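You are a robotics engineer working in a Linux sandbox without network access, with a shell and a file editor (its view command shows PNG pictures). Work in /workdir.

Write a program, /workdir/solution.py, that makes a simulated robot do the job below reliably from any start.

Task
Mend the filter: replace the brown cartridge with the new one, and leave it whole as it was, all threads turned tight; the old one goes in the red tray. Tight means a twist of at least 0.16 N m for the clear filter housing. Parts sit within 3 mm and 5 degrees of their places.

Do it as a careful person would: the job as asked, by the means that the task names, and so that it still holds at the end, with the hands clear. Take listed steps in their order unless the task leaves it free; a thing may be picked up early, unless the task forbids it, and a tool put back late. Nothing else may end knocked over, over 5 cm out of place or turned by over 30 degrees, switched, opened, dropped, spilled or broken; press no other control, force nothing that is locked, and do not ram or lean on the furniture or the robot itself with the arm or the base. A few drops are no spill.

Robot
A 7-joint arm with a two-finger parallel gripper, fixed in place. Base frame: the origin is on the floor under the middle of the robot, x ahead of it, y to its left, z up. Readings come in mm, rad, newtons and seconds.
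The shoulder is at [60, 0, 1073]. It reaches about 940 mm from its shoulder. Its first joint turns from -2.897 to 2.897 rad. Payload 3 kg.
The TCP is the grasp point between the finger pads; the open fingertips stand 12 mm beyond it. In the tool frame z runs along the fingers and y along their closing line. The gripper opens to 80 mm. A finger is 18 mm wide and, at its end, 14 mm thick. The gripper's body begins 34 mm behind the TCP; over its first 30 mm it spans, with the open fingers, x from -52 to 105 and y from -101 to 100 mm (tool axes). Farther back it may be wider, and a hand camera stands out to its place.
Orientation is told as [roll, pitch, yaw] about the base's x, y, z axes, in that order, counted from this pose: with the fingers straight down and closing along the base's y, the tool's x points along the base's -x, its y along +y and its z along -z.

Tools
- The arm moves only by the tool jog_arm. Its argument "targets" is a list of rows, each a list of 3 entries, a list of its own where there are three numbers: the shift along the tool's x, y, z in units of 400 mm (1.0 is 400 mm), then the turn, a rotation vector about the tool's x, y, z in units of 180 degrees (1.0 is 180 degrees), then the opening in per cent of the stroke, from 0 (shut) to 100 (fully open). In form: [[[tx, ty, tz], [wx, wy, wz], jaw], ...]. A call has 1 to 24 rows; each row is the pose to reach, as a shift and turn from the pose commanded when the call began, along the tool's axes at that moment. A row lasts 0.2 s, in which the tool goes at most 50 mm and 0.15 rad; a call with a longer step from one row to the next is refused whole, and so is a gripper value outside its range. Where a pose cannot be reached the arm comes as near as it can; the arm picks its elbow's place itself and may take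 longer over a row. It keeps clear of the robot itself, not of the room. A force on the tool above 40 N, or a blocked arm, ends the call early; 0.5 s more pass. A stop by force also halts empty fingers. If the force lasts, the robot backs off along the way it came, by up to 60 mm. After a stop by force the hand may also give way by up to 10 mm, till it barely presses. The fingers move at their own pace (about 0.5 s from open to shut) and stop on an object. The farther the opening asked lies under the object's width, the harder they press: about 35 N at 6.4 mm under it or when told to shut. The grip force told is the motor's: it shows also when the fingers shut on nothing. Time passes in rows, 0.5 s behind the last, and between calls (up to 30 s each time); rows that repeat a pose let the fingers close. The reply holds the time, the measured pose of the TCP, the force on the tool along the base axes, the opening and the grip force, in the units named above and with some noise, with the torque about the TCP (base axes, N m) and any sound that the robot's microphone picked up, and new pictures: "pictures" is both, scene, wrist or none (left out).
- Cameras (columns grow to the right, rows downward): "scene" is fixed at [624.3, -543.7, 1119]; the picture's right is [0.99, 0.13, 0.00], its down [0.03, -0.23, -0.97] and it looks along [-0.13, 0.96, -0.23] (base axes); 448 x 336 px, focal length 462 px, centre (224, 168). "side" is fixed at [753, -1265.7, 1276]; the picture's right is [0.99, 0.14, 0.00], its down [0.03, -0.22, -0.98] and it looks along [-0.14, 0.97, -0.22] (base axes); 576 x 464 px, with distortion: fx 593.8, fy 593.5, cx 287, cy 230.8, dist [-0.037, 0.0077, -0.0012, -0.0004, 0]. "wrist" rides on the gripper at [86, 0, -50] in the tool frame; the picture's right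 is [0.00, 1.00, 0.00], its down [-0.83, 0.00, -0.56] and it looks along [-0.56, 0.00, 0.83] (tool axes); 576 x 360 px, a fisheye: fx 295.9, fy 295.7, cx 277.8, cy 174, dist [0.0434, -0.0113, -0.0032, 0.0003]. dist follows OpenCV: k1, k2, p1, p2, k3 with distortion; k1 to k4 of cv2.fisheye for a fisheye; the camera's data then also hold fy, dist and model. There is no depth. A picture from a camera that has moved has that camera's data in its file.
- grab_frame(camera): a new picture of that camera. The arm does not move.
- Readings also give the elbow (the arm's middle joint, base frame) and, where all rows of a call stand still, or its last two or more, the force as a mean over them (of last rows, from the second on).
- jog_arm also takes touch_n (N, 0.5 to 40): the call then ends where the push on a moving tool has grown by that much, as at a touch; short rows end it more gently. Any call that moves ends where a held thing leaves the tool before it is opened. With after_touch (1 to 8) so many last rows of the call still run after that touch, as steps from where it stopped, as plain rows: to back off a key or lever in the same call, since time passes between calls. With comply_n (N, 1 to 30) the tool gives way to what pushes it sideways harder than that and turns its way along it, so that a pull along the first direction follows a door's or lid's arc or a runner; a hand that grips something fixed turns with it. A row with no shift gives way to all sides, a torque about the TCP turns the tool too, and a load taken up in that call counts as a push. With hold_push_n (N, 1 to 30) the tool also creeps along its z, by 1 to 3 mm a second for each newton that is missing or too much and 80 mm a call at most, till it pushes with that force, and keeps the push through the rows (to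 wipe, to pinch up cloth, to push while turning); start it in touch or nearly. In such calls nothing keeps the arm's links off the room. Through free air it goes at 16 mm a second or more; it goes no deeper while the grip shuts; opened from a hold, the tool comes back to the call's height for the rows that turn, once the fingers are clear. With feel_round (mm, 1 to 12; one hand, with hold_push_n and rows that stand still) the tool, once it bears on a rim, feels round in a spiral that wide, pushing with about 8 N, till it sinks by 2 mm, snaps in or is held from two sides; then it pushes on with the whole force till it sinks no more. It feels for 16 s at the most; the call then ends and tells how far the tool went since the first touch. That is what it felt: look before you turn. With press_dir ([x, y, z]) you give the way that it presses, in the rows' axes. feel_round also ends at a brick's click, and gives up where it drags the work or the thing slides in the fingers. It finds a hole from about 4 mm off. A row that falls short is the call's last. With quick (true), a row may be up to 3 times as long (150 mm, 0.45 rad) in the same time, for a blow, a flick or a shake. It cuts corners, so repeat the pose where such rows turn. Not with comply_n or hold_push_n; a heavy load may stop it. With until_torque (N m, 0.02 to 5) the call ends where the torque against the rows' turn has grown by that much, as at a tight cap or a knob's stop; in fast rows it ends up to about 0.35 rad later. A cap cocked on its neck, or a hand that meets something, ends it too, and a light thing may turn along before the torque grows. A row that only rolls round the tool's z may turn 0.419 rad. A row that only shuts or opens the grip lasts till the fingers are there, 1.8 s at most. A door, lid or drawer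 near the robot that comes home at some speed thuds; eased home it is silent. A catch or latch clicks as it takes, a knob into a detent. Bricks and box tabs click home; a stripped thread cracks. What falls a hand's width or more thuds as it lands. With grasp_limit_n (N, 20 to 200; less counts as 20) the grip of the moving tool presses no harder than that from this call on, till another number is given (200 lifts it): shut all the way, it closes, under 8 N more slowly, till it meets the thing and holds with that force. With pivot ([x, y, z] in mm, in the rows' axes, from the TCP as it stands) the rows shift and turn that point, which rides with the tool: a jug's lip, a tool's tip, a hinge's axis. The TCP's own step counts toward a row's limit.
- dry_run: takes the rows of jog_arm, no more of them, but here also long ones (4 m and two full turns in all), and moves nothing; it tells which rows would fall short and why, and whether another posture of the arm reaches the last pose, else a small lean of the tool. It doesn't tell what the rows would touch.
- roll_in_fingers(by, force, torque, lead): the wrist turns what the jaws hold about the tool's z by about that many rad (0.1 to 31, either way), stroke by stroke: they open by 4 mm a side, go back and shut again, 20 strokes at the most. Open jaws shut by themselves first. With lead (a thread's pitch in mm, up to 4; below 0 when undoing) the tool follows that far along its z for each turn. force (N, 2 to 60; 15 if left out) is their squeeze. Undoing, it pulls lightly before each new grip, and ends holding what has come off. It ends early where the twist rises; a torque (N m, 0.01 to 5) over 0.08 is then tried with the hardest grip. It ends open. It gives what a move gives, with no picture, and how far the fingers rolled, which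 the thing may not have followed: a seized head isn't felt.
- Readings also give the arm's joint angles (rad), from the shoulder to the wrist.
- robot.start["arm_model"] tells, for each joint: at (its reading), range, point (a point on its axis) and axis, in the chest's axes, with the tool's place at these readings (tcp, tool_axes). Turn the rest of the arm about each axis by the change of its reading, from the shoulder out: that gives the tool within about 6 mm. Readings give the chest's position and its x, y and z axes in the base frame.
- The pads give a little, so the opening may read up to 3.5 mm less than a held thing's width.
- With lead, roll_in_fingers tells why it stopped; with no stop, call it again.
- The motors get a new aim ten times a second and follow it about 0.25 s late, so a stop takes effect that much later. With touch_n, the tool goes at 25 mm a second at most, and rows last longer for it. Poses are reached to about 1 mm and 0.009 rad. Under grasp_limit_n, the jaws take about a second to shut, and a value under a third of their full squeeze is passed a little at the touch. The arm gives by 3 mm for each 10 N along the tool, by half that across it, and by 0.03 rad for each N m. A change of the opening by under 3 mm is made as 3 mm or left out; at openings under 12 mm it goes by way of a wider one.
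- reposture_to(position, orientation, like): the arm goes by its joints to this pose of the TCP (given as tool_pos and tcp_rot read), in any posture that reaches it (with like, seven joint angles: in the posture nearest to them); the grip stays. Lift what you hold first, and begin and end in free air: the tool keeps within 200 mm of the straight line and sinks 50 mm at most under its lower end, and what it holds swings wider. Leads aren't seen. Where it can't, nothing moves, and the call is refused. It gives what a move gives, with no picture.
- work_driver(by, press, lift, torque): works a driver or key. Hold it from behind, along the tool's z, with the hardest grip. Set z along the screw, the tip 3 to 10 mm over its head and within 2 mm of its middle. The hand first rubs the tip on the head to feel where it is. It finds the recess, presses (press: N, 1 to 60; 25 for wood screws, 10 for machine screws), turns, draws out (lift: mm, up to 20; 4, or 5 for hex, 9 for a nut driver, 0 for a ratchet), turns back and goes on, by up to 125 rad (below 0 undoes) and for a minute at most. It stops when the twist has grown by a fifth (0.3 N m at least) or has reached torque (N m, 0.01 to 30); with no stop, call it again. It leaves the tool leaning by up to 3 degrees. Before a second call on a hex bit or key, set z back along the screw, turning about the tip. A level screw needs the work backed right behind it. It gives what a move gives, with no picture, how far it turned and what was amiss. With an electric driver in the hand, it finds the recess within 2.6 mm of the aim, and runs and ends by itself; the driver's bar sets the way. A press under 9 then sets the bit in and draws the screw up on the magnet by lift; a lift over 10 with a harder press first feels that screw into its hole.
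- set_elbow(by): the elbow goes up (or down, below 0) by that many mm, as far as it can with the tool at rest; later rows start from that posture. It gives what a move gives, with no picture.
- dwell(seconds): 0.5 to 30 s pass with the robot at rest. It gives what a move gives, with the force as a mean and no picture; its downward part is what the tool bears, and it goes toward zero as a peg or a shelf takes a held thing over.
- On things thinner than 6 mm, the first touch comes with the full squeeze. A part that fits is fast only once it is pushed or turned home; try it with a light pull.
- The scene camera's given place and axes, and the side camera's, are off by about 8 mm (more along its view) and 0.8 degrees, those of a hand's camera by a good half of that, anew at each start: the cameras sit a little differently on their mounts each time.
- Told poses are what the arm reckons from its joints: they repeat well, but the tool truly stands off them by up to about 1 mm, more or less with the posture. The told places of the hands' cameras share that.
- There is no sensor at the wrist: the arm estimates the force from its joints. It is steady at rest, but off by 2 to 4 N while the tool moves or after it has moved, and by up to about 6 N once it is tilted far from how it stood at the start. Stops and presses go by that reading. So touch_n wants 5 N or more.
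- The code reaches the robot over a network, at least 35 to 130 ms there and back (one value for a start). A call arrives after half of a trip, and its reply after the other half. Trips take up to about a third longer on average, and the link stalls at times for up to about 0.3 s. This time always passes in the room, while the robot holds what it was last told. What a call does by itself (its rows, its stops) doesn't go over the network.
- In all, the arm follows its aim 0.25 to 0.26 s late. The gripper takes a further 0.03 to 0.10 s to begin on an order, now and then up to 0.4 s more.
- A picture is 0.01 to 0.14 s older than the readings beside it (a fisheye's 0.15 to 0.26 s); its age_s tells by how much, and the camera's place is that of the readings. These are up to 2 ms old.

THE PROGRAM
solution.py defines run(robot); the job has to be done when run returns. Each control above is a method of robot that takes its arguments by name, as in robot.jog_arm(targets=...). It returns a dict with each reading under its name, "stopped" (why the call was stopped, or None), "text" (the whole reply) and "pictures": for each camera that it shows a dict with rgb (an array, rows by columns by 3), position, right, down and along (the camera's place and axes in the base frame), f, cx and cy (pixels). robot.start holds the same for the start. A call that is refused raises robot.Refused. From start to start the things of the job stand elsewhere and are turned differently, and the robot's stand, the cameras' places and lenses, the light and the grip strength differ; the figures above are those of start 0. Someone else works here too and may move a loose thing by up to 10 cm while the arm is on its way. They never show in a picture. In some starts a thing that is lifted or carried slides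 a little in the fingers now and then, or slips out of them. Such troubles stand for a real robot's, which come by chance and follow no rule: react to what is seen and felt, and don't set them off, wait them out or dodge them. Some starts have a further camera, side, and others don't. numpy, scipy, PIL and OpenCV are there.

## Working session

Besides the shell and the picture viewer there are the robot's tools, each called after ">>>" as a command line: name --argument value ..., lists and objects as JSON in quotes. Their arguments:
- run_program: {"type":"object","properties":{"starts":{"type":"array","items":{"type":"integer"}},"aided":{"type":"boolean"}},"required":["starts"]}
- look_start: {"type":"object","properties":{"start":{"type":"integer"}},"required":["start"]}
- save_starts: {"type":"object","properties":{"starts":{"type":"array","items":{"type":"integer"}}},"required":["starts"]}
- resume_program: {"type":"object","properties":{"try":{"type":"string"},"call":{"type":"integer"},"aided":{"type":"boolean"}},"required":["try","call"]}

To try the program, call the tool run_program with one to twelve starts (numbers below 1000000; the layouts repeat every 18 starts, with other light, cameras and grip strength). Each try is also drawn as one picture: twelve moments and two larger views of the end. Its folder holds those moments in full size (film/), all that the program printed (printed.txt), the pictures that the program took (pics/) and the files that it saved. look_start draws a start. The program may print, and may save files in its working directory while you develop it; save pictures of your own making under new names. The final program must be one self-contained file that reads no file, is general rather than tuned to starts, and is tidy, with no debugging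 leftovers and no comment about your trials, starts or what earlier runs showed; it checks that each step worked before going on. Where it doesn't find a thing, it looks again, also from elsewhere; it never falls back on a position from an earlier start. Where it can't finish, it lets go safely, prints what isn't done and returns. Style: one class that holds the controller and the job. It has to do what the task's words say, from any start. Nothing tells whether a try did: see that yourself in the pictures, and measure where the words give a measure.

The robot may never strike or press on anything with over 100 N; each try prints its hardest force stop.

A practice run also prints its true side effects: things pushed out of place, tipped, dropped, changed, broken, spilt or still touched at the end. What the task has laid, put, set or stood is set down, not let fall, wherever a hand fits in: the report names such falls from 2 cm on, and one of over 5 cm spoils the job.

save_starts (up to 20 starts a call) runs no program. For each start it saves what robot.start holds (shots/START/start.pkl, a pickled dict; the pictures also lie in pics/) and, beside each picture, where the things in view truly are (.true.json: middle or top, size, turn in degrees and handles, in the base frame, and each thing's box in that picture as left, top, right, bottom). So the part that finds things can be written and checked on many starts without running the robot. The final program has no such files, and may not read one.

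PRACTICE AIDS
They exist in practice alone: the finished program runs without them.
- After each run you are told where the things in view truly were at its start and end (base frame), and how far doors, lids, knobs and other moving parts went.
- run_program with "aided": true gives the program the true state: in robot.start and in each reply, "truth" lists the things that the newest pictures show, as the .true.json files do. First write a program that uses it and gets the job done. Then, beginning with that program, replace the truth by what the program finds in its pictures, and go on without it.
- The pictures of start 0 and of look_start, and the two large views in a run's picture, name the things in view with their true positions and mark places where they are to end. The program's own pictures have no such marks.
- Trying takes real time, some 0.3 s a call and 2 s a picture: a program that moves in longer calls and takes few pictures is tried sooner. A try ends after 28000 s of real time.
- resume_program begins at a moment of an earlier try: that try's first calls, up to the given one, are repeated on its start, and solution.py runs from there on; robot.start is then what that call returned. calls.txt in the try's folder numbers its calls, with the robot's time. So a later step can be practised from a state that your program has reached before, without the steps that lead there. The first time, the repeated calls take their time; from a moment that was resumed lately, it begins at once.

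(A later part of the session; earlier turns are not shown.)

```bash
cd /workdir && cat src/a_head.py && cat src/e_robot.py | head -420
```

```text
"""Replaces the cartridge of a tap filter.

Lengths are in mm, angles in rad, places in the base frame. Things are found by matching the outlines of their
known shapes to the pictures. A round thing has a `base` (the middle of its open end) and an `axis` (towards its
closed end); a flat one has its middle as `base` and the direction of its long side as `axis`. A pose of the hand is
[x, y, z, heading, tilt]: the fingers close level, and `tilt` swings them from straight down towards `heading`.
"""
from collections import deque, namedtuple
from contextlib import suppress
from itertools import product
from types import SimpleNamespace

import cv2
import numpy as np
from scipy.optimize import least_squares
from scipy.spatial import ConvexHull
from scipy.spatial.transform import Rotation

UP = np.array([0.0, 0.0, 1.0])
RISE = np.array([0.0, 0.0, 1.0, 0.0, 0.0])


class Setback(Exception):
    """A step did not work out. The job goes on from whatever a new look shows."""


# ---------------------------------------------------------------- the things

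NEW, OLD, HOUSING = "new cartridge", "brown cartridge", "housing"

# A piece of a round thing. Each end is None (no edge to see), JOINT (meets the next piece) or a free rim's bevel.
Piece = namedtuple("Piece", "colour radius low high ends")
# A rectangle with walls of `height` under it, leaning by `lean` about its long side.
Plate = namedtuple("Plate", "colour length width height lean")
JOINT = "joint"


def cartridge_pieces(caps, pleats):
    return (Piece(caps, 20.0, 0.0, 8.5, (0.0, JOINT)),
            Piece(pleats, 19.2, 8.5, 94.0, (None, None)),
            Piece(caps, 20.0, 94.0, 103.0, (JOINT, 3.0)))


def housing_pieces(low):
    return (Piece("black", 29.0, low, low + 13.5, (0.5, JOINT)),
            Piece("clear", 27.5, low + 13.5, low + 120.0, (None, None)),
            Piece("black", 28.9, low + 120.0, low + 139.0, (JOINT, 2.0)))


SEAT = {NEW: 34.0, OLD: 34.0, HOUSING: 22.0}  # how high each part's base sits over the foot's
FOOT_TOP = Piece("grey", 61.7, 20.8, 21.0, (0.0, 0.0))
SHAPES = {
    NEW: cartridge_pieces("blue", "pale"),
    OLD: cartridge_pieces("olive", "brown"),
    HOUSING: housing_pieces(0.0),
    "foot": (FOOT_TOP, Piece("black", 23.4, 21.0, 34.0, (0.0, 1.5)), Piece("grey", 7.0, 34.0, 54.0, (None, None))),
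    "foot's top": (FOOT_TOP,),
    "closed filter": (FOOT_TOP, *housing_pieces(SEAT[HOUSING])),
    "mat": Plate("blue", 560.0, 170.0, 0.0, 0.0),
    "tray": Plate("red", 126.0, 126.0, 30.0, 0.0),
    "leaflet": Plate("white", 420.0, 328.0, 0.0, 0.94),
}
SPOUT = np.linspace([0.0, 58.0, 63.0], [87.0, 70.0, 63.0], 12)  # along its top, in the foot's axes
MAT_THICKNESS, TRAY_DEPTH = 8.0, 26.0
# How far a thing has to sink past what it goes over or into, on the way to its place.
PASSES_OVER = {(NEW, "foot"): 20.0, (HOUSING, "foot"): 106.0, (OLD, "tray"): TRAY_DEPTH}
SNAG = {NEW: 10.0, HOUSING: 1.5}  # a part that bears more than this above its seat may have missed the way in
THREAD, LEAD = 6 * np.pi, 3.0 / (2 * np.pi)  # the housing's thread: its whole turn, and mm for each rad

# ---------------------------------------------------------------- the robot

SHOULDER = np.array([60.0, 0.0, 1073.0])
UPPER_ARM, FOREARM, KINK = 326.6, 392.8, 0.21  # KINK: of the forearm against the line from elbow to wrist
STRETCH = 713.0  # how far the wrist may be from the shoulder
LEAST_BEND = 0.1  # of the hand against the forearm: a wrist that passes its dead centre may jam on the way back
CAMERA = np.array([86.0, 0.0, -50.0])
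HEADINGS = (-1.6, 3.3)  # what the last joint allows, counted from the bearing of the hand
# A finger, from its tip backwards: tool z, and how far its two faces stand out from the pad.
FINGER = ((12.0, -1.5, 16.0), (-11.0, -1.5, 22.0), (-12.0, 4.0, 23.0), (-26.0, 14.0, 40.0), (-50.0, 14.0, 46.0))
GRIP_DEPTH = {NEW: 20.0, OLD: 20.0, HOUSING: 13.0}  # from the end at which a thing is taken to the TCP
OPENING = {NEW: 64.0, OLD: 64.0, HOUSING: 80.0}
CLEARANCE = 24.0  # kept under and around a load, which may slide in the fingers
TILTS = np.array([0, 0.15, -0.15, 0.3, -0.3, 0.45, -0.45, 0.6, -0.6, 0.7, -0.7, 0.8, -0.8])
STROKE = 4.0  # how far the wrist turns the housing in one grip
TIGHT = (0.44, 0.34)  # N m, kept up, that count as tight before and at the thread's end; the foot stays put under them
SEEN, SEEN_AGAIN = 0.48, 0.4  # the least likeness that counts as seeing a thing: anywhere, and where it is expected


# ---------------------------------------------------------------- the robot and its job

class FilterMender:
    def __init__(self, robot):
        self.robot, self.reading = robot, robot.start
        self.aim = self.measured()  # the best guess at the commanded position and rotation
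        self.opening = 80.0
        self.cast, self.mount = (0.0, 0.0), np.zeros(6)
        self.things, self.edges, self.spout = {}, None, None
        self.held = None  # in the tool's axes
        self.ends_unknown = set()
        self.engaged = THREAD  # how far the housing is screwed on
        self.idle_twists = deque(maxlen=22)  # the last readings with an empty hand: they tell the reading's zero
        self.calibrated = self.unsure = self.tight = False
        self.setbacks = 0  # since the last part was handled as meant
        self.chance = np.random.default_rng(0)

    # ------------------------------------------------------------ moving

    def measured(self):
        rotation = Rotation.from_euler("xyz", self.reading["tcp_rot"]).as_matrix() @ np.diag([-1.0, 1.0, -1.0])
        return np.array(self.reading["tool_pos"], float), rotation

    def pose(self):
        position, rotation = self.aim
        rough = bearing(position) - self.reading["joint angles"][6]
        heading = rough + wrapped(heading_of(rotation[:, 1]) - np.pi / 2 - rough)
        return np.array([*position, heading, np.arctan2(rotation[:, 2] @ flat(heading), -rotation[2, 2])])

    def down(self):
        """The way down, in the tool's axes."""
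        return (-self.aim[1][2]).tolist()

    def jog(self, shifts, turns, **options):
        """Runs rows given in mm and rad along the tool's axes. Returns whether the robot stopped them."""
        rows = [[shift, turn, self.opening / 0.8]
                for shift, turn in zip((shifts / 400).tolist(), (turns / np.pi).tolist())]
        self.reading = self.robot.jog_arm(targets=rows, **options)
        stopped = self.reading["stopped"]
        (position, rotation), (aimed_position, aimed_rotation) = self.measured(), self.aim
        lag = aimed_position + aimed_rotation @ shifts[-1] - position
        twist = (Rotation.from_matrix(rotation.T @ aimed_rotation) * Rotation.from_rotvec(turns[-1])).as_rotvec()
        self.aim = position, rotation
        if not self.held:
            self.idle_twists.append(self.reading["ft_torque"][2])
        elif not self.grips(self.held.name):
            name, self.held = self.held.name, None
            self.things.pop(name)
            raise Setback(f"the {name} slipped out of the fingers")
        if stopped and (not options or "left the tool" in stopped):
            raise Setback(stopped)
        if stopped or "hold_push_n" in options:
            return True
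        if np.linalg.norm(lag) > 12 or np.linalg.norm(twist) > 0.1:
            raise Setback("the arm fell short of a pose")
        self.aim = (position + 0.6 * np.clip(lag, -1, 1),
                    rotation @ Rotation.from_rotvec(0.6 * np.clip(twist, -0.008, 0.008)).as_matrix())
        return False

    def stay(self, rows, **options):
        self.jog(np.zeros((rows, 3)), np.zeros((rows, 3)), **options)

    def set_opening(self, opening):
        self.opening = opening
        self.stay(3)

    def grips(self, name):
        return -7 < self.reading["grip_width"] - 2 * SHAPES[name][0].radius < 2

    def move(self, *goals, step=None, **options):
        """Goes straight from goal to goal, gently with a load. Returns whether a touch ended it."""
        line = [self.pose()]
        for goal in goals:
            if abs(goal - line[-1]).max() > 1e-6:
                line += [*path(line[-1], goal, step or (12.0 if self.held else 36.0)), goal]
        line[1:] = within_reach(np.array(line))[1:]
        poses = np.array([pose for start, goal in zip(line, line[1:]) for pose in path(start, goal, 45.0, 0.135)])
        for first in range(0, len(poses), 22):
            rows, (position, rotation) = poses[first:first + 22], self.aim
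            turns = Rotation.from_matrix(rotation.T @ rotation_of(rows)).as_rotvec()
            if self.jog((rows[:, :3] - position) @ rotation, turns, **options):
                return True
        return False

    def rise_to(self, height):
        """Eases the fingers open and takes the hand straight up."""
        self.set_opening(min(self.reading["grip_width"] + 24, 80.0))
        try:
            self.move(self.pose() + max(height - self.pose()[2], 0) * RISE)
        except Setback:
            self.swing_to(height)
        self.opening = 80.0
        self.unwind(2.0)

    def swing_to(self, height):
        """Swings the hand up about the shoulder, which works even with the other joints at their ends."""
        position, rotation = self.aim
        arm = position - SHOULDER
        turns = np.outer(np.linspace(0, 1, 24), unit(np.cross(arm, UP))) * (height - position[2]) / np.hypot(*arm[:2])
        self.jog((Rotation.from_rotvec(turns).apply(arm) - arm) @ rotation, turns @ rotation)

    def face(self, heading):
        """Takes the arm to its usual posture, with the hand high up and out towards `heading`."""
        self.reading = self.robot.reposture_to(position=(SHOULDER + 480 * flat(heading) + 50 * UP).tolist(),
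                                               orientation=[0, 0, heading], like=[heading, 0, 0, 2.1, 0, 1.1, 0])
        self.aim = self.measured()

    def unwind(self, most):
        """Goes to the usual posture if the arm is straight, or if a part of it has rolled by more than `most`."""
        upper_roll, elbow, lower_roll = self.reading["joint angles"][2:5]
        if elbow < 0.6 or max(abs(upper_roll), abs(lower_roll)) > most:
            self.face(float(bearing(self.pose())))

    def travel(self, goal):
        """Goes up, across and down to a pose; with a load, no higher than the things on the way call for."""
        start = self.pose()
        way = np.vstack([start, path(start, goal, 12)])
        way[:, 2] = min(start[2], goal[2]) if self.held else max(min(start[2], goal[2]), self.level() + 195)
        for _ in range(40):
            low = self.clearance(within_reach(way), self.opening, self.held) < (CLEARANCE if self.held else 15)
            if not low.any():
                break
            way[low, 2] += 8
        way[[0, -1], 2] = np.maximum(way[[0, -1], 2], [start[2], goal[2]])
        heights = np.minimum(np.maximum.accumulate(way[:, 2]), np.maximum.accumulate(way[::-1, 2])[::-1])
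        corners = [(0, heights[0])]
        for i in np.flatnonzero(np.diff(heights)):
            at = i + (heights[i + 1] < heights[i])
            corners += [(at, heights[i]), (at, heights[i + 1])]
        corners.append((-1, heights[-1]))
        self.move(*[way[i] + (height - way[i, 2]) * RISE for i, height in corners], goal)

    def turn(self, angle, step, pull=0.0, **options):
        """Rolls the hand along the housing's thread, tightening above 0, and `pull` mm higher than the thread leads
        it. Returns how far it got."""
        before = self.pose()[3]
        angles = np.append(np.linspace(0, angle, int(abs(angle) / step) + 2)[0 if pull else 1:], angle)[:, None]
        self.jog((LEAD * angles - pull) * UP, angles * UP, **options)
        turned = before - self.pose()[3]
        self.engaged += turned
        self.centre_foot()
        return turned

    def centre_foot(self):
        """Shut jaws centre the hand on the cap: corrects the foot's place along their line."""
        position, rotation = self.measured()
        line = rotation[:, 1] * (1, 1, 0)
        self.shift_foot(line * (line @ (position - self.things["foot"].base)))

    # ------------------------------------------------------------ the room

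    def level(self):
        return self.things["mat"].base[2]

    def ground(self, points):
        """The height of what a thing would rest on."""
        heights = self.level() - MAT_THICKNESS * (beyond(self.things["mat"], points) > 0)
        if "tray" in self.things:
            tray = self.things["tray"]
            heights = np.where(beyond(tray, points) < 0, tray.base[2] - TRAY_DEPTH, heights)
        if "foot" in self.things:
            foot = self.things["foot"].base
            on_foot = np.linalg.norm((points - foot)[..., :2], axis=-1) < FOOT_TOP.radius
            heights = np.where(on_foot, foot[2] + FOOT_TOP.high, heights)
        return heights

    def margin(self, points):
        """How far points lie inside the table's edge."""
        return -(points[..., :2] @ self.edges[:, :2].T + self.edges[:, 2]).max(-1)

    def spots(self, centre, radius, step):
        points = grid(centre, radius, step).reshape(-1, 3)
        points[:, 2] = self.ground(points)
        return points[self.margin(points) > 35]

    def others(self, *names):
        """The things that stand about, besides those named and the one held."""
        skipped = (*names, "mat", self.held and self.held.name)
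        return [item for item in self.things.values() if item.name not in skipped]

    def obstacles(self, *names):
        points = [surface_of(item) for item in self.others(*names)]
        if "foot" in self.things and self.spout is not None:
            points += [self.things["foot"].base + self.spout + height * UP for height in (3, -15, -33)]
        return np.concatenate(points) if points else np.array([SHOULDER])

    def clearance(self, poses, opening, held=None, but=()):
        """For each pose, how far the hand and what it holds stay from the ground and from all things `but` those."""
        rotations, obstacles = rotation_of(poses), self.obstacles(*but)
        gaps = [hand_gaps(poses, opening, obstacles)]
        if held:
            local = (obstacles - poses[:, None, :3]) @ rotations
            middles, slants = poses[:, 2] + rotations[:, 2] @ middle_of(held), abs(rotations[:, 2] @ held.axis)
            sag = half_length(held.shape) * slants + held.shape[0].radius * np.sqrt(np.maximum(1 - slants ** 2, 0))
            gaps += [distance_to(held, local).min(1), middles - sag - self.level()]
        for low, high in hand_boxes(opening):
            corners = np.array([[x, y, high[2]] for x in (low[0], high[0]) for y in (-high[1], high[1])])
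            corners = poses[:, None, :3] + corners @ rotations.transpose(0, 2, 1)
            gaps.append(2 * (corners[..., 2] - self.ground(corners)).min(1))
        return np.min(gaps, 0)

    def cost(self, poses, name, absent=None, opening=None):
        """How ill poses serve to take or leave the thing named, were `absent` not there; infinite where they won't do.
        After setbacks, chance has a say, so that the same try isn't made over and over."""
        costs = np.maximum(strain(poses), strain(poses + 80 * RISE))
        possible = np.isfinite(costs)
        if possible.any():
            opening = OPENING[name] if opening is None else opening
            costs[possible] += crowding(self.clearance(poses[possible], opening, but=(name, absent)))
        return costs + max(self.setbacks - 1, 0) * self.chance.random(len(poses))

    def takeable(self, item):
        return np.isfinite(self.cost(grips_on(item), item.name)).any()

    def seat(self, name):
        """A part as it sits on the foot."""
        undone = (THREAD - np.clip(self.engaged, 0, THREAD)) * LEAD if name == HOUSING else 0.0
        return thing(name, self.things["foot"].base + (SEAT[name] + undone) * UP)

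    def seated(self, name):
        if name not in self.things or "foot" not in self.things:
            return False
        item = self.things[name]
        return item.axis[2] > 0.99 and np.linalg.norm(item.base - self.seat(name).base) < 6

    def shift_foot(self, shift):
        """Corrects the place of the foot, and of the parts that sit on it."""
        for name in [*filter(self.seated, SEAT), "foot"]:
            self.things[name].base = self.things[name].base + shift

    def binned(self):
        if OLD not in self.things or "tray" not in self.things:
            return False
        ends, tray = ends_of(self.things[OLD]), self.things["tray"]
        return beyond(tray, ends).max() < 0 and ends[:, 2].min() < tray.base[2] + 5

    def loose_parts(self, name):
        """The parts, besides the one named, that stand about and have yet to be taken."""
        return [part for part in self.others(name)
                if part.name in SEAT and not (self.seated(part.name) or part.name == OLD and self.binned())]

    # ------------------------------------------------------------ looking

    def view(self, picture):
        view = view_of(picture, self.cast, self.mount)
        mask_hand(view, *self.measured(), self.reading["grip_width"])
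        return view

    def look(self):
        self.stay(1)
        return self.view(self.robot.grab_frame(camera="wrist")["pictures"]["wrist"])

    def viewpoint(self, target, distance, heading, lean):
        """The pose nearest to one that sees a point from `distance`, leaning from straight down towards `heading`."""
        twists = HEADINGS[0] + 0.1, HEADINGS[1] - 0.1
        twist = np.clip(wrapped(heading - bearing(target) - np.mean(twists)) + np.mean(twists), *twists)
        pose = poses_of(target, bearing(target) + twist, lean - 0.42)
        pose[:3] -= distance * (np.sin(lean) * flat(pose[3]) - np.cos(lean) * UP) + rotation_of(pose) @ CAMERA
        for _ in range(30):
            pose = within_reach(pose, STRETCH - 30)
            if self.clearance(pose[None], self.opening)[0] > 30:
                break
            pose[2] += 15
        pose[3] = bearing(pose) + np.clip(pose[3] - bearing(pose), *twists)
        return pose

    def look_from(self, pose):
        self.travel(pose)
        return self.look()

    def survey(self, shift=0.0, distance=480.0):
        """Three views of the table from high up, aimed `shift` along the mat from its middle."""
        mat = self.things["mat"]
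        ahead = np.cross(UP, mat.axis)
        ahead *= np.sign(ahead @ (mat.base - SHOULDER))
        targets = {side: mat.base + (shift + 75 * side) * np.cross(UP, ahead) - 30 * ahead for side in (-1, 0, 1)}
        views = [self.look_from(self.viewpoint(target, distance, heading_of(ahead) - side / 2, 0.35))
                 for side, target in targets.items()]
        self.unwind(0.5)
        return views

    def blockers(self, name):
        """What may hide the thing named."""
        items = self.others(name) + ([in_room(self.held, *self.measured())] if self.held else [])
        return [item for item in items if not isinstance(item.shape, Plate)]

    def note(self, item, views, least):
        """Notes the exact pose of a thing if its likeness is high enough. Returns whether it is."""
        if item.score > least:
            (item,), _ = fit([item], [freedom_of(item, 2.0, 0.02)], views, self.blockers(item.name))
            if item.name == "foot":
                self.shift_foot(item.base - self.things["foot"].base)
            self.things[item.name] = item
        return item.score > least

    def confirm(self, name, views, least=SEEN_AGAIN):
        """Whether the views show a thing where it is expected."""
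        item = self.things[name]
        return self.note(track(item, freedom_of(item, 2.5), views, self.blockers(name)), views, least)

    def locate(self, name, views):
        """Searches the whole table for a thing. Returns whether it is there."""
        blockers, step = self.blockers(name), 10 if name in SEAT else SHAPES[name].width / 13
        found = [search(name, self.spots(self.things["mat"].base, 620, step), views, blockers)]
        if name in SEAT and not (name == NEW and self.seated(OLD) or name == OLD and self.seated(NEW)):
            found.append(track(self.seat(name), freedom_of(self.seat(name), 1.0), views, blockers))
        seen = self.note(max(found, key=lambda item: item.score), views, SEEN)
        if seen and name in (NEW, HOUSING) and not self.seated(name):
            self.ends_unknown.add(name)
        return seen

    def tell_ends(self, name):
        """Looks at one end of a thing, to learn which way round it is."""
        item, options = self.things[name], []
        for sign in (np.sign(item.axis[2]),) if stands(item) else (-1, 1):
            face = middle_of(item) + sign * half_length(item.shape) * item.axis
            heading = bearing(face) if stands(item) else heading_of(-sign * item.axis)
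            for swing in (0.0, -0.5, 0.5):
                pose = self.viewpoint(face, 230, heading + swing, 0.6 if stands(item) else 0.9)
                eye = pose[:3] + rotation_of(pose) @ CAMERA
                hides = any(hidden(face, eye, other.shape, other.base, other.axis) for other in self.blockers(name))
                cost = min(strain(pose), 3) + 5 * hides - 4 * sign * unit(eye - face) @ item.axis
                options.append((cost, sign, pose))
        _, sign, pose = min(options, key=lambda option: option[0])
        view = self.look_from(pose)
        if not self.confirm(name, [view]):
            raise Setback(f"the {name} is not where it was")
        item = self.things[name]
        reach = half_length(item.shape) * item.axis
        if shows_opening(item, middle_of(item) + sign * reach, view) == (sign > 0):
            self.things[name] = thing(name, middle_of(item) + reach, -item.axis)
        self.ends_unknown.discard(name)

    def measure_held(self, view):
        """Measures the held thing anew if the view clearly shows that it has slid or swung in the fingers."""
        position, rotation = self.measured()
        item, (x, y, _) = in_room(self.held, position, rotation), rotation.T
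        lever = middle_of(item) - position
        swings = [np.append(np.cross(pivot, lever), np.cross(pivot, item.axis)) for pivot in (y, x)]
        freedom = np.array([[*(-3 * UP), 0, 0, 0], 0.035 * swings[0], 0.012 * swings[1],
                            [*(1.5 * x), 0, 0, 0], [*(0.4 * y), 0, 0, 0]])
        strict, guesses = SimpleNamespace(**{**vars(view), "contrasts": (0.04, 0.6)}), []
        for amounts in product((0, 2.5, 5), (-6, -3, 0, 3, 6)):
            guess = climb(thing(item.name, *moved(item, freedom[:2], amounts)), freedom, [strict], (5, 4, 3, 2.5))
            guess.score -= 0.004 * np.abs(amounts).sum()
            guesses.append(guess)
        best = max(guesses, key=lambda guess: guess.score)
        if best.score > max(0.58, climb(item, 0.25 * freedom, [strict], (3, 2.5)).score + 0.15):
            (best,), _ = fit([best], [freedom], [view])
            self.held = in_tool(best, position, rotation)

    def locate_foot(self, views):
        """Searches for the foot around its last place. Returns whether it is seen."""
        foot = self.things.pop("foot")
        top = search("foot's top", self.spots(foot.base, 200, 10), views)
        self.things["foot"] = foot
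        if top.score > SEEN_AGAIN:
            self.shift_foot(top.base - foot.base)
        seen = self.confirm("foot", views)
        self.spout = spout_of(views, self.things["foot"])
        return seen

    def follow(self, name, view):
        """How far the foot or the tray has been moved. If the view doesn't show it, looks again from higher up."""
        before = self.things[name].base
        if not self.confirm(name, [view], SEEN_AGAIN if name == "foot" else 0.6):
            views = [view, self.look_from(within_reach(self.pose() + 100 * RISE))]
            if not (self.locate_foot(views) if name == "foot" else self.locate(name, views)):
                raise Setback(f"the {name} is not where it was")
        return self.things[name].base - before

    def find_missing(self):
        """Searches from other sides for the things whose places are still not known."""
        for shift in (220.0, -220.0):
            missing = [name for name in ("tray", HOUSING, NEW, OLD) if name not in self.things]
            views = self.survey(shift, 420.0) if missing else []
            for name in missing:
                self.locate(name, views)

    def review(self):
        """Looks over the whole table and finds every thing anew."""
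        self.rise_to(self.level() + 215)
        views = self.survey(30.0 * (self.setbacks % 3))
        if not self.confirm("foot", views, SEEN):
            self.locate_foot(views)
        for name in ("tray", HOUSING, NEW, OLD):
            covered = name in (NEW, OLD) and self.seated(name) and self.seated(HOUSING)
            if name in self.things and not covered and not self.confirm(name, views, SEEN):
                del self.things[name]
            if name not in self.things:
                self.locate(name, views)
        self.find_missing()
        self.unsure = False

    def first_views(self):
        """The pictures of the start or, if they have led nowhere, new ones of the fixed cameras and a look around."""
        pictures = self.robot.start["pictures"]
        fixed = [name for name in pictures if name != "wrist"]
        if not self.setbacks:
            return [self.view(pictures["wrist"]), *(view_of(pictures[name]) for name in fixed)]
        self.rise_to(SHOULDER[2])
        views = [view_of(self.robot.grab_frame(camera=name)["pictures"][name]) for name in fixed]
        for heading in (0.0, -0.9, 0.0, 0.9, 0.0):
            self.face(heading + self.chance.uniform(-0.25, 0.25))
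            views.append(self.look())
        return views

    def get_bearings(self):
        """Finds the mat and the things, and measures the table's height and the wrist camera's mount."""
        self.things = {"mat": locate_mat(self.first_views(), SHOULDER, 900, np.arange(600, 950, 25))}
        views = self.survey()
        mat = locate_mat(views, self.things["mat"].base, 400, self.level() + np.arange(-140, 141, 14))
        self.cast = cast_of(views[1], mat)
        for view in views:
            view.colours = colour_maps(view.tones, self.cast)
        mat = climb(mat, freedom_of(mat, 12, 10), views, (16, 12, 8, 6, 5))
        (mat,), _ = fit([mat], [freedom_of(mat, 12, 20)], views, reaches=(14, 10, 7, 5))
        self.things["mat"] = mat
```

```bash
cd /workdir && sed -n 420,851p src/e_robot.py
```

```text
        self.things["mat"] = mat
        self.edges = table_edges(views, mat)
        self.locate("leaflet", views)
        closed = search("closed filter", self.spots(mat.base, 400, 10), views)
        closed = climb(closed, freedom_of(closed, 4, 12), views, (7, 6, 5, 4, 3))
        if closed.score < SEEN:
            raise Setback("the filter is not to be seen")

        self.note_filter(closed)
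        above = poses_of(closed.base + 225 * UP, bearing(closed.base), 0.0)
        views += [self.look_from(above + (0, 0, 0, twist, 0)) for twist in (-1.4, 2.8, 0.7)]
        closed = climb(closed, freedom_of(closed, 4, 5), views[3:], (10, 8, 6))
        (closed,), self.mount = fit([closed], [freedom_of(closed, 8, 10)], views, mount=self.mount,
                                    reaches=(14, 12, 10, 8, 6, 4))
        mat.base[2] = closed.base[2] = self.feel_top(closed) - closed.shape[-1].high
        mat = climb(mat, freedom_of(mat, 12, 0.01), views, (16, 12, 8, 6, 4))
        (closed, mat), self.mount = fit([closed, mat], [freedom_of(closed, 4, 0.01), freedom_of(mat, 8, 0.01)], views,
                                        mount=self.mount, reaches=(10, 8, 6, 4, 3, 2))
        self.things = {"mat": mat}
        self.note_filter(closed)
        self.spout = spout_of(views, self.things["foot"])
        for name in ("leaflet", "tray", NEW):
            self.locate(name, views[:3])
        self.calibrated, self.unsure, self.setbacks = True, False, 0
        self.find_missing()

    def note_filter(self, closed):
        self.things["foot"] = thing("foot", closed.base)
        self.things.update({name: self.seat(name) for name in (OLD, HOUSING)})

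    def feel_top(self, item):
        """The height of a thing's top, by a light touch with the fingertips."""
        above = poses_of(item.base + (item.shape[-1].high + FINGER[0][0] + 25) * UP, self.pose()[3], 0.0)
        self.move(above)
        self.set_opening(20.0)
        if not self.move(above - 50 * RISE, step=2.5, touch_n=6):
            raise Setback("the housing's top is not where it was seen")
        height = self.measured()[0][2] - FINGER[0][0]
        self.move(above)
        self.set_opening(80.0)
        return height

    # ------------------------------------------------------------ taking and leaving

    def free_places(self, name, axes, count=40):
        """The best places for a thing to rest with its axis along one of `axes`: near by, on even ground, well clear
        of the other things, of the hand's way to them and of the table's edge. Each carries its drawback as `score`."""
        item, mat, obstacles, places = self.things[name], self.things["mat"], self.obstacles(name), []
        half, radius = half_length(item.shape), item.shape[0].radius
        for spot, axis in product(self.spots(mat.base, 390, 20), axes):
            height, spread = (half, radius) if abs(axis[2]) > 0.5 else (radius, half)
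            place = thing(name, spot + height * UP - half * axis, axis)
            even = spot[2] <= self.level() and abs(beyond(mat, spot)) > spread + 12
            room, margin = distance_to(place, obstacles).min(), self.margin(spot)
            if even and room > 25 and margin > 70:
                way, reach = np.linalg.norm((spot - item.base)[:2]), np.linalg.norm(spot - SHOULDER)
                place.score = (way / 150 + 3 * ramp(reach, 800, 900) + 3 * ramp(room, 90, 25) ** 2
                               + 4 * ramp(margin, 230, 70) ** 2 + (spot[2] < self.level()) / 2)
                places.append(place)
        places = best_of(places, count + 120)
        for part in self.loose_parts(name):
            grips = grips_on(part)
            costs = self.cost(grips, part.name, name)
            grips, costs = grips[np.isfinite(costs)], costs[np.isfinite(costs)]
            for place in places:
                if len(grips):
                    place.score += 1.5 * min(costs + crowding(hand_gaps(grips, OPENING[part.name], surface_of(place))))
                else:
                    place.score += 6 * ramp(distance_to(place, middle_of(part)), 260, 100)
        return best_of(places, count)

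    def lay_places(self, name):
        """The best places to lay a thing so that one grip can then stand it up."""
        places = self.free_places(name, -flat(bearing(self.things[name].base) + np.array([-1.5, -1.1, 1.3])), 150)
        for place in places:
            headings = headings_for(place)
            place.score += self.cost(grip_on(place, headings, -0.7 * flat(headings) @ place.axis), name).min()
        return best_of(places, 25)

    def best_placing(self, held, goals, heading):
        """Cost, pose and goal of the best way to leave a held thing at one of the goals."""
        best = np.inf, None, None
        for goal in goals:
            if goal.score < best[0]:
                poses = placings(held, goal, headings_for(goal))
                costs = goal.score + self.cost(poses, held.name) + 0.1 * abs(poses[:, 3] - heading)
                if costs.min() < best[0]:
                    best = costs.min(), poses[costs.argmin()], goal
        return best

    def best_grip(self, name, goals):
        """The best pose to take a thing in, so that it can be left at one of the goals; None if there is none."""
        item = self.things[name]
        grips = grips_on(item)
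        levers = np.linalg.norm((grips[:, :3] - middle_of(item))[:, :2], axis=1)
        costs, best, tried = self.cost(grips, name) + levers / 80, (np.inf, None), set()
        for row in np.argsort(costs):
            held = in_tool(item, grips[row, :3], rotation_of(grips[row]))
            way = (*held.axis.round(1), levers[row] > 25)
            if costs[row] < best[0] and way not in tried:
                tried.add(way)
                total = costs[row] + self.best_placing(held, goals, grips[row, 3])[0]
                best = (total, grips[row]) if total < best[0] else best
        return best[1]

    def approach(self, name, planned):
        """Brings the open fingers around a thing, looking on the way that it is still there. The planned grip follows
        what the looks show."""
        self.opening, before = OPENING[name], self.things[name]
        height = (planned[:3] - before.base) @ before.axis
        self.travel(planned + 55 * RISE)
        for _ in range(2 if stands(before) else 1):
            if not self.confirm(name, [self.look()]) or np.linalg.norm(self.things[name].base - before.base) > 12:
                raise Setback(f"the {name} is not where it was")
            now = self.things[name]
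            grip = planned + (*(now.base - before.base + height * (now.axis - before.axis)), 0, 0)
            if self.pose()[2] > grip[2] + 10:
                self.move(grip + 40 * RISE)
            if self.move(grip, step=5, touch_n=9) and self.pose()[2] > grip[2] + 5:
                raise Setback(f"the hand met something on its way to the {name}")

    def close_on(self, name):
        self.set_opening(0.0)
        if not self.grips(name):
            raise Setback(f"the fingers missed the {name}")
        self.held = in_tool(self.things[name], *self.measured())

    def let_go(self):
        self.things[self.held.name] = in_room(self.held, *self.measured())
        opening, self.held = OPENING[self.held.name], None
        self.set_opening(opening)

    def lower(self, goal):
        """Lowers the held thing till it bears on something. Returns how far above its goal it then is."""
        pose = self.pose()
        pose[2] -= in_room(self.held, *self.measured()).base[2] - goal.base[2]
        touched = self.pose()[2] > pose[2] + 10 and self.move(pose + 8 * RISE, step=4, touch_n=7)
        if not (touched or self.move(pose - 24 * RISE, step=1.5, touch_n=6)):
            raise Setback(f"nothing bears the {goal.name} where it should rest")
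        return self.measured()[0][2] - pose[2]

    def set_down(self, goal, support):
        """Sets the held thing down and lets go. Where it bears too early on the foot, it feels round for its way."""
        before, height = np.inf, self.lower(goal)
        while support == "foot" and SNAG[goal.name] < height < before - 1:
            self.stay(2, hold_push_n=8, feel_round=5, press_dir=self.down())
            before, height = height, self.lower(goal)
        if height > (12 if support else CLEARANCE - 4):
            raise Setback(f"the {goal.name} does not go down into its place")
        self.let_go()
        self.things[goal.name] = thing(goal.name, goal.base, goal.axis)

    def carry(self, goals, support=None):
        """Brings the held thing to the best of the goals, sets it down there and checks how it stands. `support`
        names the thing that the goals lie on, if that is loose."""
        name = self.held.name
        hover = (CLEARANCE + 2 + PASSES_OVER.get((name, support), 0.0)) * RISE
        for _ in range(4):
            _, pose, goal = self.best_placing(self.held, goals, self.pose()[3])
            if pose is None:
                raise Setback(f"there is no way to set the {name} down")
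            view = self.look_from(pose + hover)
            self.measure_held(view)
            shift = self.follow(support, view) if support else np.zeros(3)
            goals = [goal := thing(name, goal.base + shift, goal.axis)]
            if np.linalg.norm(shift) < 10:
                break
        else:
            raise Setback(f"the {support}'s place can't be made out")
        self.move(placings(self.held, goal, pose[3]) + hover)
        self.set_down(goal, support)
        self.move(self.pose() + 55 * RISE, step=25)
        if not self.confirm(name, [self.look()]):
            raise Setback(f"the {name} did not stay as it was set down")

    def bring(self, name, goals, support=None):
        """Takes a thing to one of the goals. Returns False if no single grip can do that."""
        grip = self.best_grip(name, goals)
        if grip is None:
            return False
        self.approach(name, grip)
        self.close_on(name)
        self.carry(goals, support)
        self.setbacks = 0
        return True

    def stand_up(self, name):
        """Stands a thing on its open end; where one grip can't, lays it down first so that the next can."""
        if not (self.bring(name, self.free_places(name, [UP])) or self.bring(name, self.lay_places(name))
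                or self.shove(name) or self.make_room(name)):
            raise Setback(f"the {name} lies where the hand can't take it")

    def best_stroke(self, item, step):
        """As much of `step` as one stroke can shift a lying thing by, without leaving an end of it half way up the
        mat's edge, with that stroke's first pose and run; None if there is no such stroke."""
        for part in np.outer((1.0, 1.2, 0.8, 0.6, 0.4, 0.25), step):
            outside = beyond(self.things["mat"], ends_of(item) + part)
            perched = (outside > -5) & (outside < 0.8 * item.shape[0].radius + 1)
            if abs(unit(step) @ item.axis) > 0.5 or not perched.any():
                starts, run = strokes_on(item, part)
                costs = self.cost(starts, item.name, opening=0.0) + self.cost(starts + run, item.name, opening=0.0)
                if np.isfinite(costs).any():
                    return part, starts[costs.argmin()], run
        return None

    def shifted(self, item, step):
        """A lying thing after a level step; None if it would run into something, or fall from what it lies on."""
        there, radius = thing(item.name, item.base + step, item.axis), item.shape[0].radius
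        middle, dragged = middle_of(there), abs(unit(step) @ item.axis) > 0.5
        front = middle + np.sign(step @ item.axis) * half_length(item.shape) * item.axis
        stubs = dragged and self.ground(front) > max(self.ground(front - step), front[2] - radius + 4)
        falls = self.ground(middle) < self.ground(middle - step) or self.margin(middle) < 50
        there.base[2] += max(self.ground(middle) + radius - middle[2], 0)
        return None if stubs or falls or distance_to(there, self.obstacles(item.name)).min() < -5 else there

    def way_out(self, item):
        """The first step of the shortest way by which a lying thing can be rolled and dragged to where the hand can
        take it; None if there is no way."""
        across = unit(np.cross(UP, item.axis))
        steps = 1.8 * item.shape[0].radius * np.array([across, np.cross(across, UP)])
        reached, queue = {(0, 0)}, [(np.zeros(2), item, None)]
        for cell, here, first in queue:
            for move in self.chance.permutation([(1, 0), (-1, 0), (0, 1), (0, -1)]):
                step, onward = move @ steps, cell + move
                there = tuple(onward) not in reached and np.hypot(*onward) < 7 and self.shifted(here, step)
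                if there and self.best_stroke(here, step):
                    reached.add(tuple(onward))
                    queue.append((onward, there, step if first is None else first))
                    if self.takeable(there):
                        return queue[-1][2]
        return None

    def shove(self, name):
        """Takes a lying thing one step on its way out, by a stroke of the shut fingertips over its top. Returns False
        if that can't be done."""
        item = self.things[name]
        step = None if stands(item) else self.way_out(item)
        if step is None:
            return False
        step, start, run = self.best_stroke(item, step)
        self.opening = 0.0
        self.travel(start + 10 * RISE)
        if self.move(start - 18 * RISE, step=1.5, touch_n=6):
            for _ in range(4):
                self.move(self.pose() + (run - run[2] * RISE) / 4, step=1.5, hold_push_n=7, press_dir=self.down())
            self.move(self.pose() + 6 * RISE, step=0.6)
        self.move(self.pose() + 40 * RISE)
        self.things[name] = thing(name, item.base + step, item.axis)
        self.review()
        if (middle_of(self.things.get(name, item)) - middle_of(item)) @ unit(step) < 4:
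            raise Setback(f"the {name} did not follow the fingertips")
        return True

    def make_room(self, name):
        """Moves a loose part out of the hand's way to the one named. Returns False if there is none to move."""
        near = [part for part in self.loose_parts(name) if distance_to(part, middle_of(self.things[name])) < 200]
        return any(self.bring(part.name, self.free_places(part.name, [part.axis])) for part in near)

    def free_hand(self):
        """Sets the held thing down: at a free place nearby, or else right where it is. It is then looked for anew."""
        name = self.held.name
        self.things[name] = in_room(self.held, *self.measured())
        if not (name == HOUSING and self.seated(name)):
            with suppress(Setback, self.robot.Refused):
                self.carry(self.free_places(name, [UP, -UP, *flat(self.pose()[3] + np.array([0, np.pi]))], 100))
        if self.held:
            pose = self.pose()
            self.move(pose - (pose[2] - self.level()) * RISE, step=3, touch_n=6)
            self.let_go()
        self.things.pop(name, None)

    # ------------------------------------------------------------ the thread

    def grip_cap(self, twist):
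        """Grips the cap of the housing on the foot, with the wrist at `twist`."""
        self.things[HOUSING] = self.seat(HOUSING)
        grip = grip_on(self.things[HOUSING], bearing(self.things["foot"].base) + twist, 0.0)
        if np.linalg.norm(grip[:3] - self.pose()[:3]) > 6:
            self.approach(HOUSING, grip)
        else:
            angles = np.linspace(0, self.pose()[3] - grip[3], 12)[1:, None]
            self.jog(0 * angles * UP, angles * UP)
            self.move(grip)
        self.close_on(HOUSING)
        self.centre_foot()

    def feel_cap(self, twist):
        """Grips the cap at `twist` and lets go. A grip crosswise to that then holds it by its very middle."""
        self.grip_cap(twist)
        self.let_go()

    def comes_off(self):
        """Pulls lightly on the gripped housing. Returns whether it comes free of the thread; if it doesn't, the foot
        has followed the hand's sway."""
        before, free = self.measured()[0], self.pose() + 15 * RISE
        for _ in range(3):
            height = self.pose()[2]
            if not self.move(free, step=1.5, touch_n=11):
                self.engaged = 0.0
                return True
            if self.pose()[2] < height + 2:
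                break
        self.shift_foot((self.measured()[0] - before) * (1, 1, 0))
        return False

    def take_housing_off(self):
        """Unscrews the housing and stands it aside. At the thread's very start it would take the foot along, so a
        rising twist ends a stroke, and the last strokes pull lightly."""
        places = self.free_places(HOUSING, [UP])
        self.feel_cap(-1.0 + np.pi / 2)
        self.grip_cap(-1.0)
        for strokes in range(14):
            if self.comes_off():
                self.move(self.pose() + PASSES_OVER[HOUSING, "foot"] * RISE)
                self.carry(places)
                self.setbacks = 0
                return
            if strokes:
                self.let_go()
                self.grip_cap(-1.0)
            pull = 4.0 if self.engaged < STROKE + 1 else 0.0
            self.turn(-min(abs(self.engaged) + 0.4, STROKE), 0.2, pull, until_torque=0.4)
        self.let_go()
        raise Setback("the housing does not come off")

    def tighten(self, twists):
        """One stroke: free runs where the thread is known and felt to be slack, and small steps that add their twists
        to the list. Returns whether the housing is tight."""
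        end = self.engaged + STROKE
        for _ in range(40):
            free_run = min(end, THREAD - 0.8) - self.engaged
            if free_run > 0.1 and max(twists[-3:]) < 0.2:
                self.turn(free_run, 0.2, until_torque=0.4)
            for _ in range(4):
                if self.engaged > end - 0.1:
                    return False
                self.turn(0.03, 0.04)
                twists.append(self.reading["ft_torque"][2] - np.mean(self.idle_twists))
                enough = np.interp(self.engaged - THREAD, (-0.25, 0.05), TIGHT)
                if max(np.mean(twists[-4:]), twists[-1] - 0.13) > enough:
                    return True
        return False

    def screw_housing_on(self):
        """Turns the housing tight. Checks that the thread takes, and that the housing ends all the way down."""
        twists, firm = [0.0] * 4, False
        self.feel_cap(3.0 - np.pi / 2)
        while not firm and self.engaged < THREAD + STROKE:
            self.grip_cap(3.0)
            firm = self.tighten(twists)
            if self.engaged < 1.5 * STROKE and self.comes_off():
                self.set_down(self.seat(HOUSING), "foot")
                raise Setback("the thread did not take")
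            self.let_go()
        self.move(self.pose() + 45 * RISE, step=25)
        closed = thing("closed filter", self.things["foot"].base)
        self.tight = firm and self.feel_top(closed) < closed.base[2] + closed.shape[-1].high + 2
        if not self.tight:
            self.take_housing_off()
            raise Setback("the housing did not go down tight")
        self.unsure = True

    # ------------------------------------------------------------ the job

    def bin_old(self):
        tray, (half, radius) = self.things["tray"], (half_length(SHAPES[OLD]), SHAPES[OLD][0].radius)
        floor = tray.base - TRAY_DEPTH * UP
        goals = [thing(OLD, floor), thing(OLD, floor + 2 * half * UP, -UP)]
        goals += [thing(OLD, floor + radius * UP - half * axis, axis, 0.5)
                  for axis in flat(heading_of(tray.axis) + np.pi / 4 + np.arange(4) * np.pi / 2)]
        if not self.bring(OLD, goals, "tray"):
            self.stand_up(OLD)

    def fit_part(self, name):
        if self.things[name].axis[2] < 0.97 or not self.bring(name, [self.seat(name)], "foot"):
            self.stand_up(name)

    def next_step(self):
        """Does what comes next. Returns False when nothing more can be done."""
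        found = set(self.things)
        if self.held:
            self.free_hand()
        elif not self.calibrated:
            self.get_bearings()
        elif self.unsure:
            self.review()
        elif self.ends_unknown & found:
            self.tell_ends(min(self.ends_unknown & found))
        elif self.seated(OLD) and NEW in found and self.things[NEW].axis[2] < 0.97 and self.takeable(self.things[NEW]):
            self.stand_up(NEW)
        elif self.seated(HOUSING) and not self.seated(NEW):
            if not {NEW, "tray"} <= found:
                return False
            self.take_housing_off()
        elif {OLD, "tray"} <= found and not self.binned():
            self.bin_old()
        elif NEW in found and not self.seated(NEW) and not self.seated(OLD):
            self.fit_part(NEW)
        elif HOUSING in found and self.seated(NEW) and not self.seated(HOUSING):
            self.fit_part(HOUSING)
        elif self.seated(HOUSING) and not self.tight:
            self.screw_housing_on()
        else:
            return False
        return True

    def withdraw(self):
        """Lets go safely and takes the hand clear of the things."""
        try:
            if self.held:
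                self.free_hand()
            self.rise_to(SHOULDER[2])
        except (Setback, self.robot.Refused) as setback:
            print(f"The hand could not be taken clear: {setback}.")

    def mend(self):
        for _ in range(120):
            try:
                if self.setbacks > 8 or not self.next_step():
                    break
            except (Setback, self.robot.Refused) as setback:
                print(f"Setback: {setback}.")
                self.setbacks, self.unsure = self.setbacks + 1, True
        self.withdraw()
        results = {"put the brown cartridge in the tray": self.binned(), "fit the new cartridge": self.seated(NEW),
                   "screw the housing on tight": self.tight and self.seated(HOUSING)}
        undone = [part for part, done in results.items() if not done]
        print(f"Not done: {'; '.join(undone)}." if undone else "The filter is mended.")


def run(robot):
    FilterMender(robot).mend()
```

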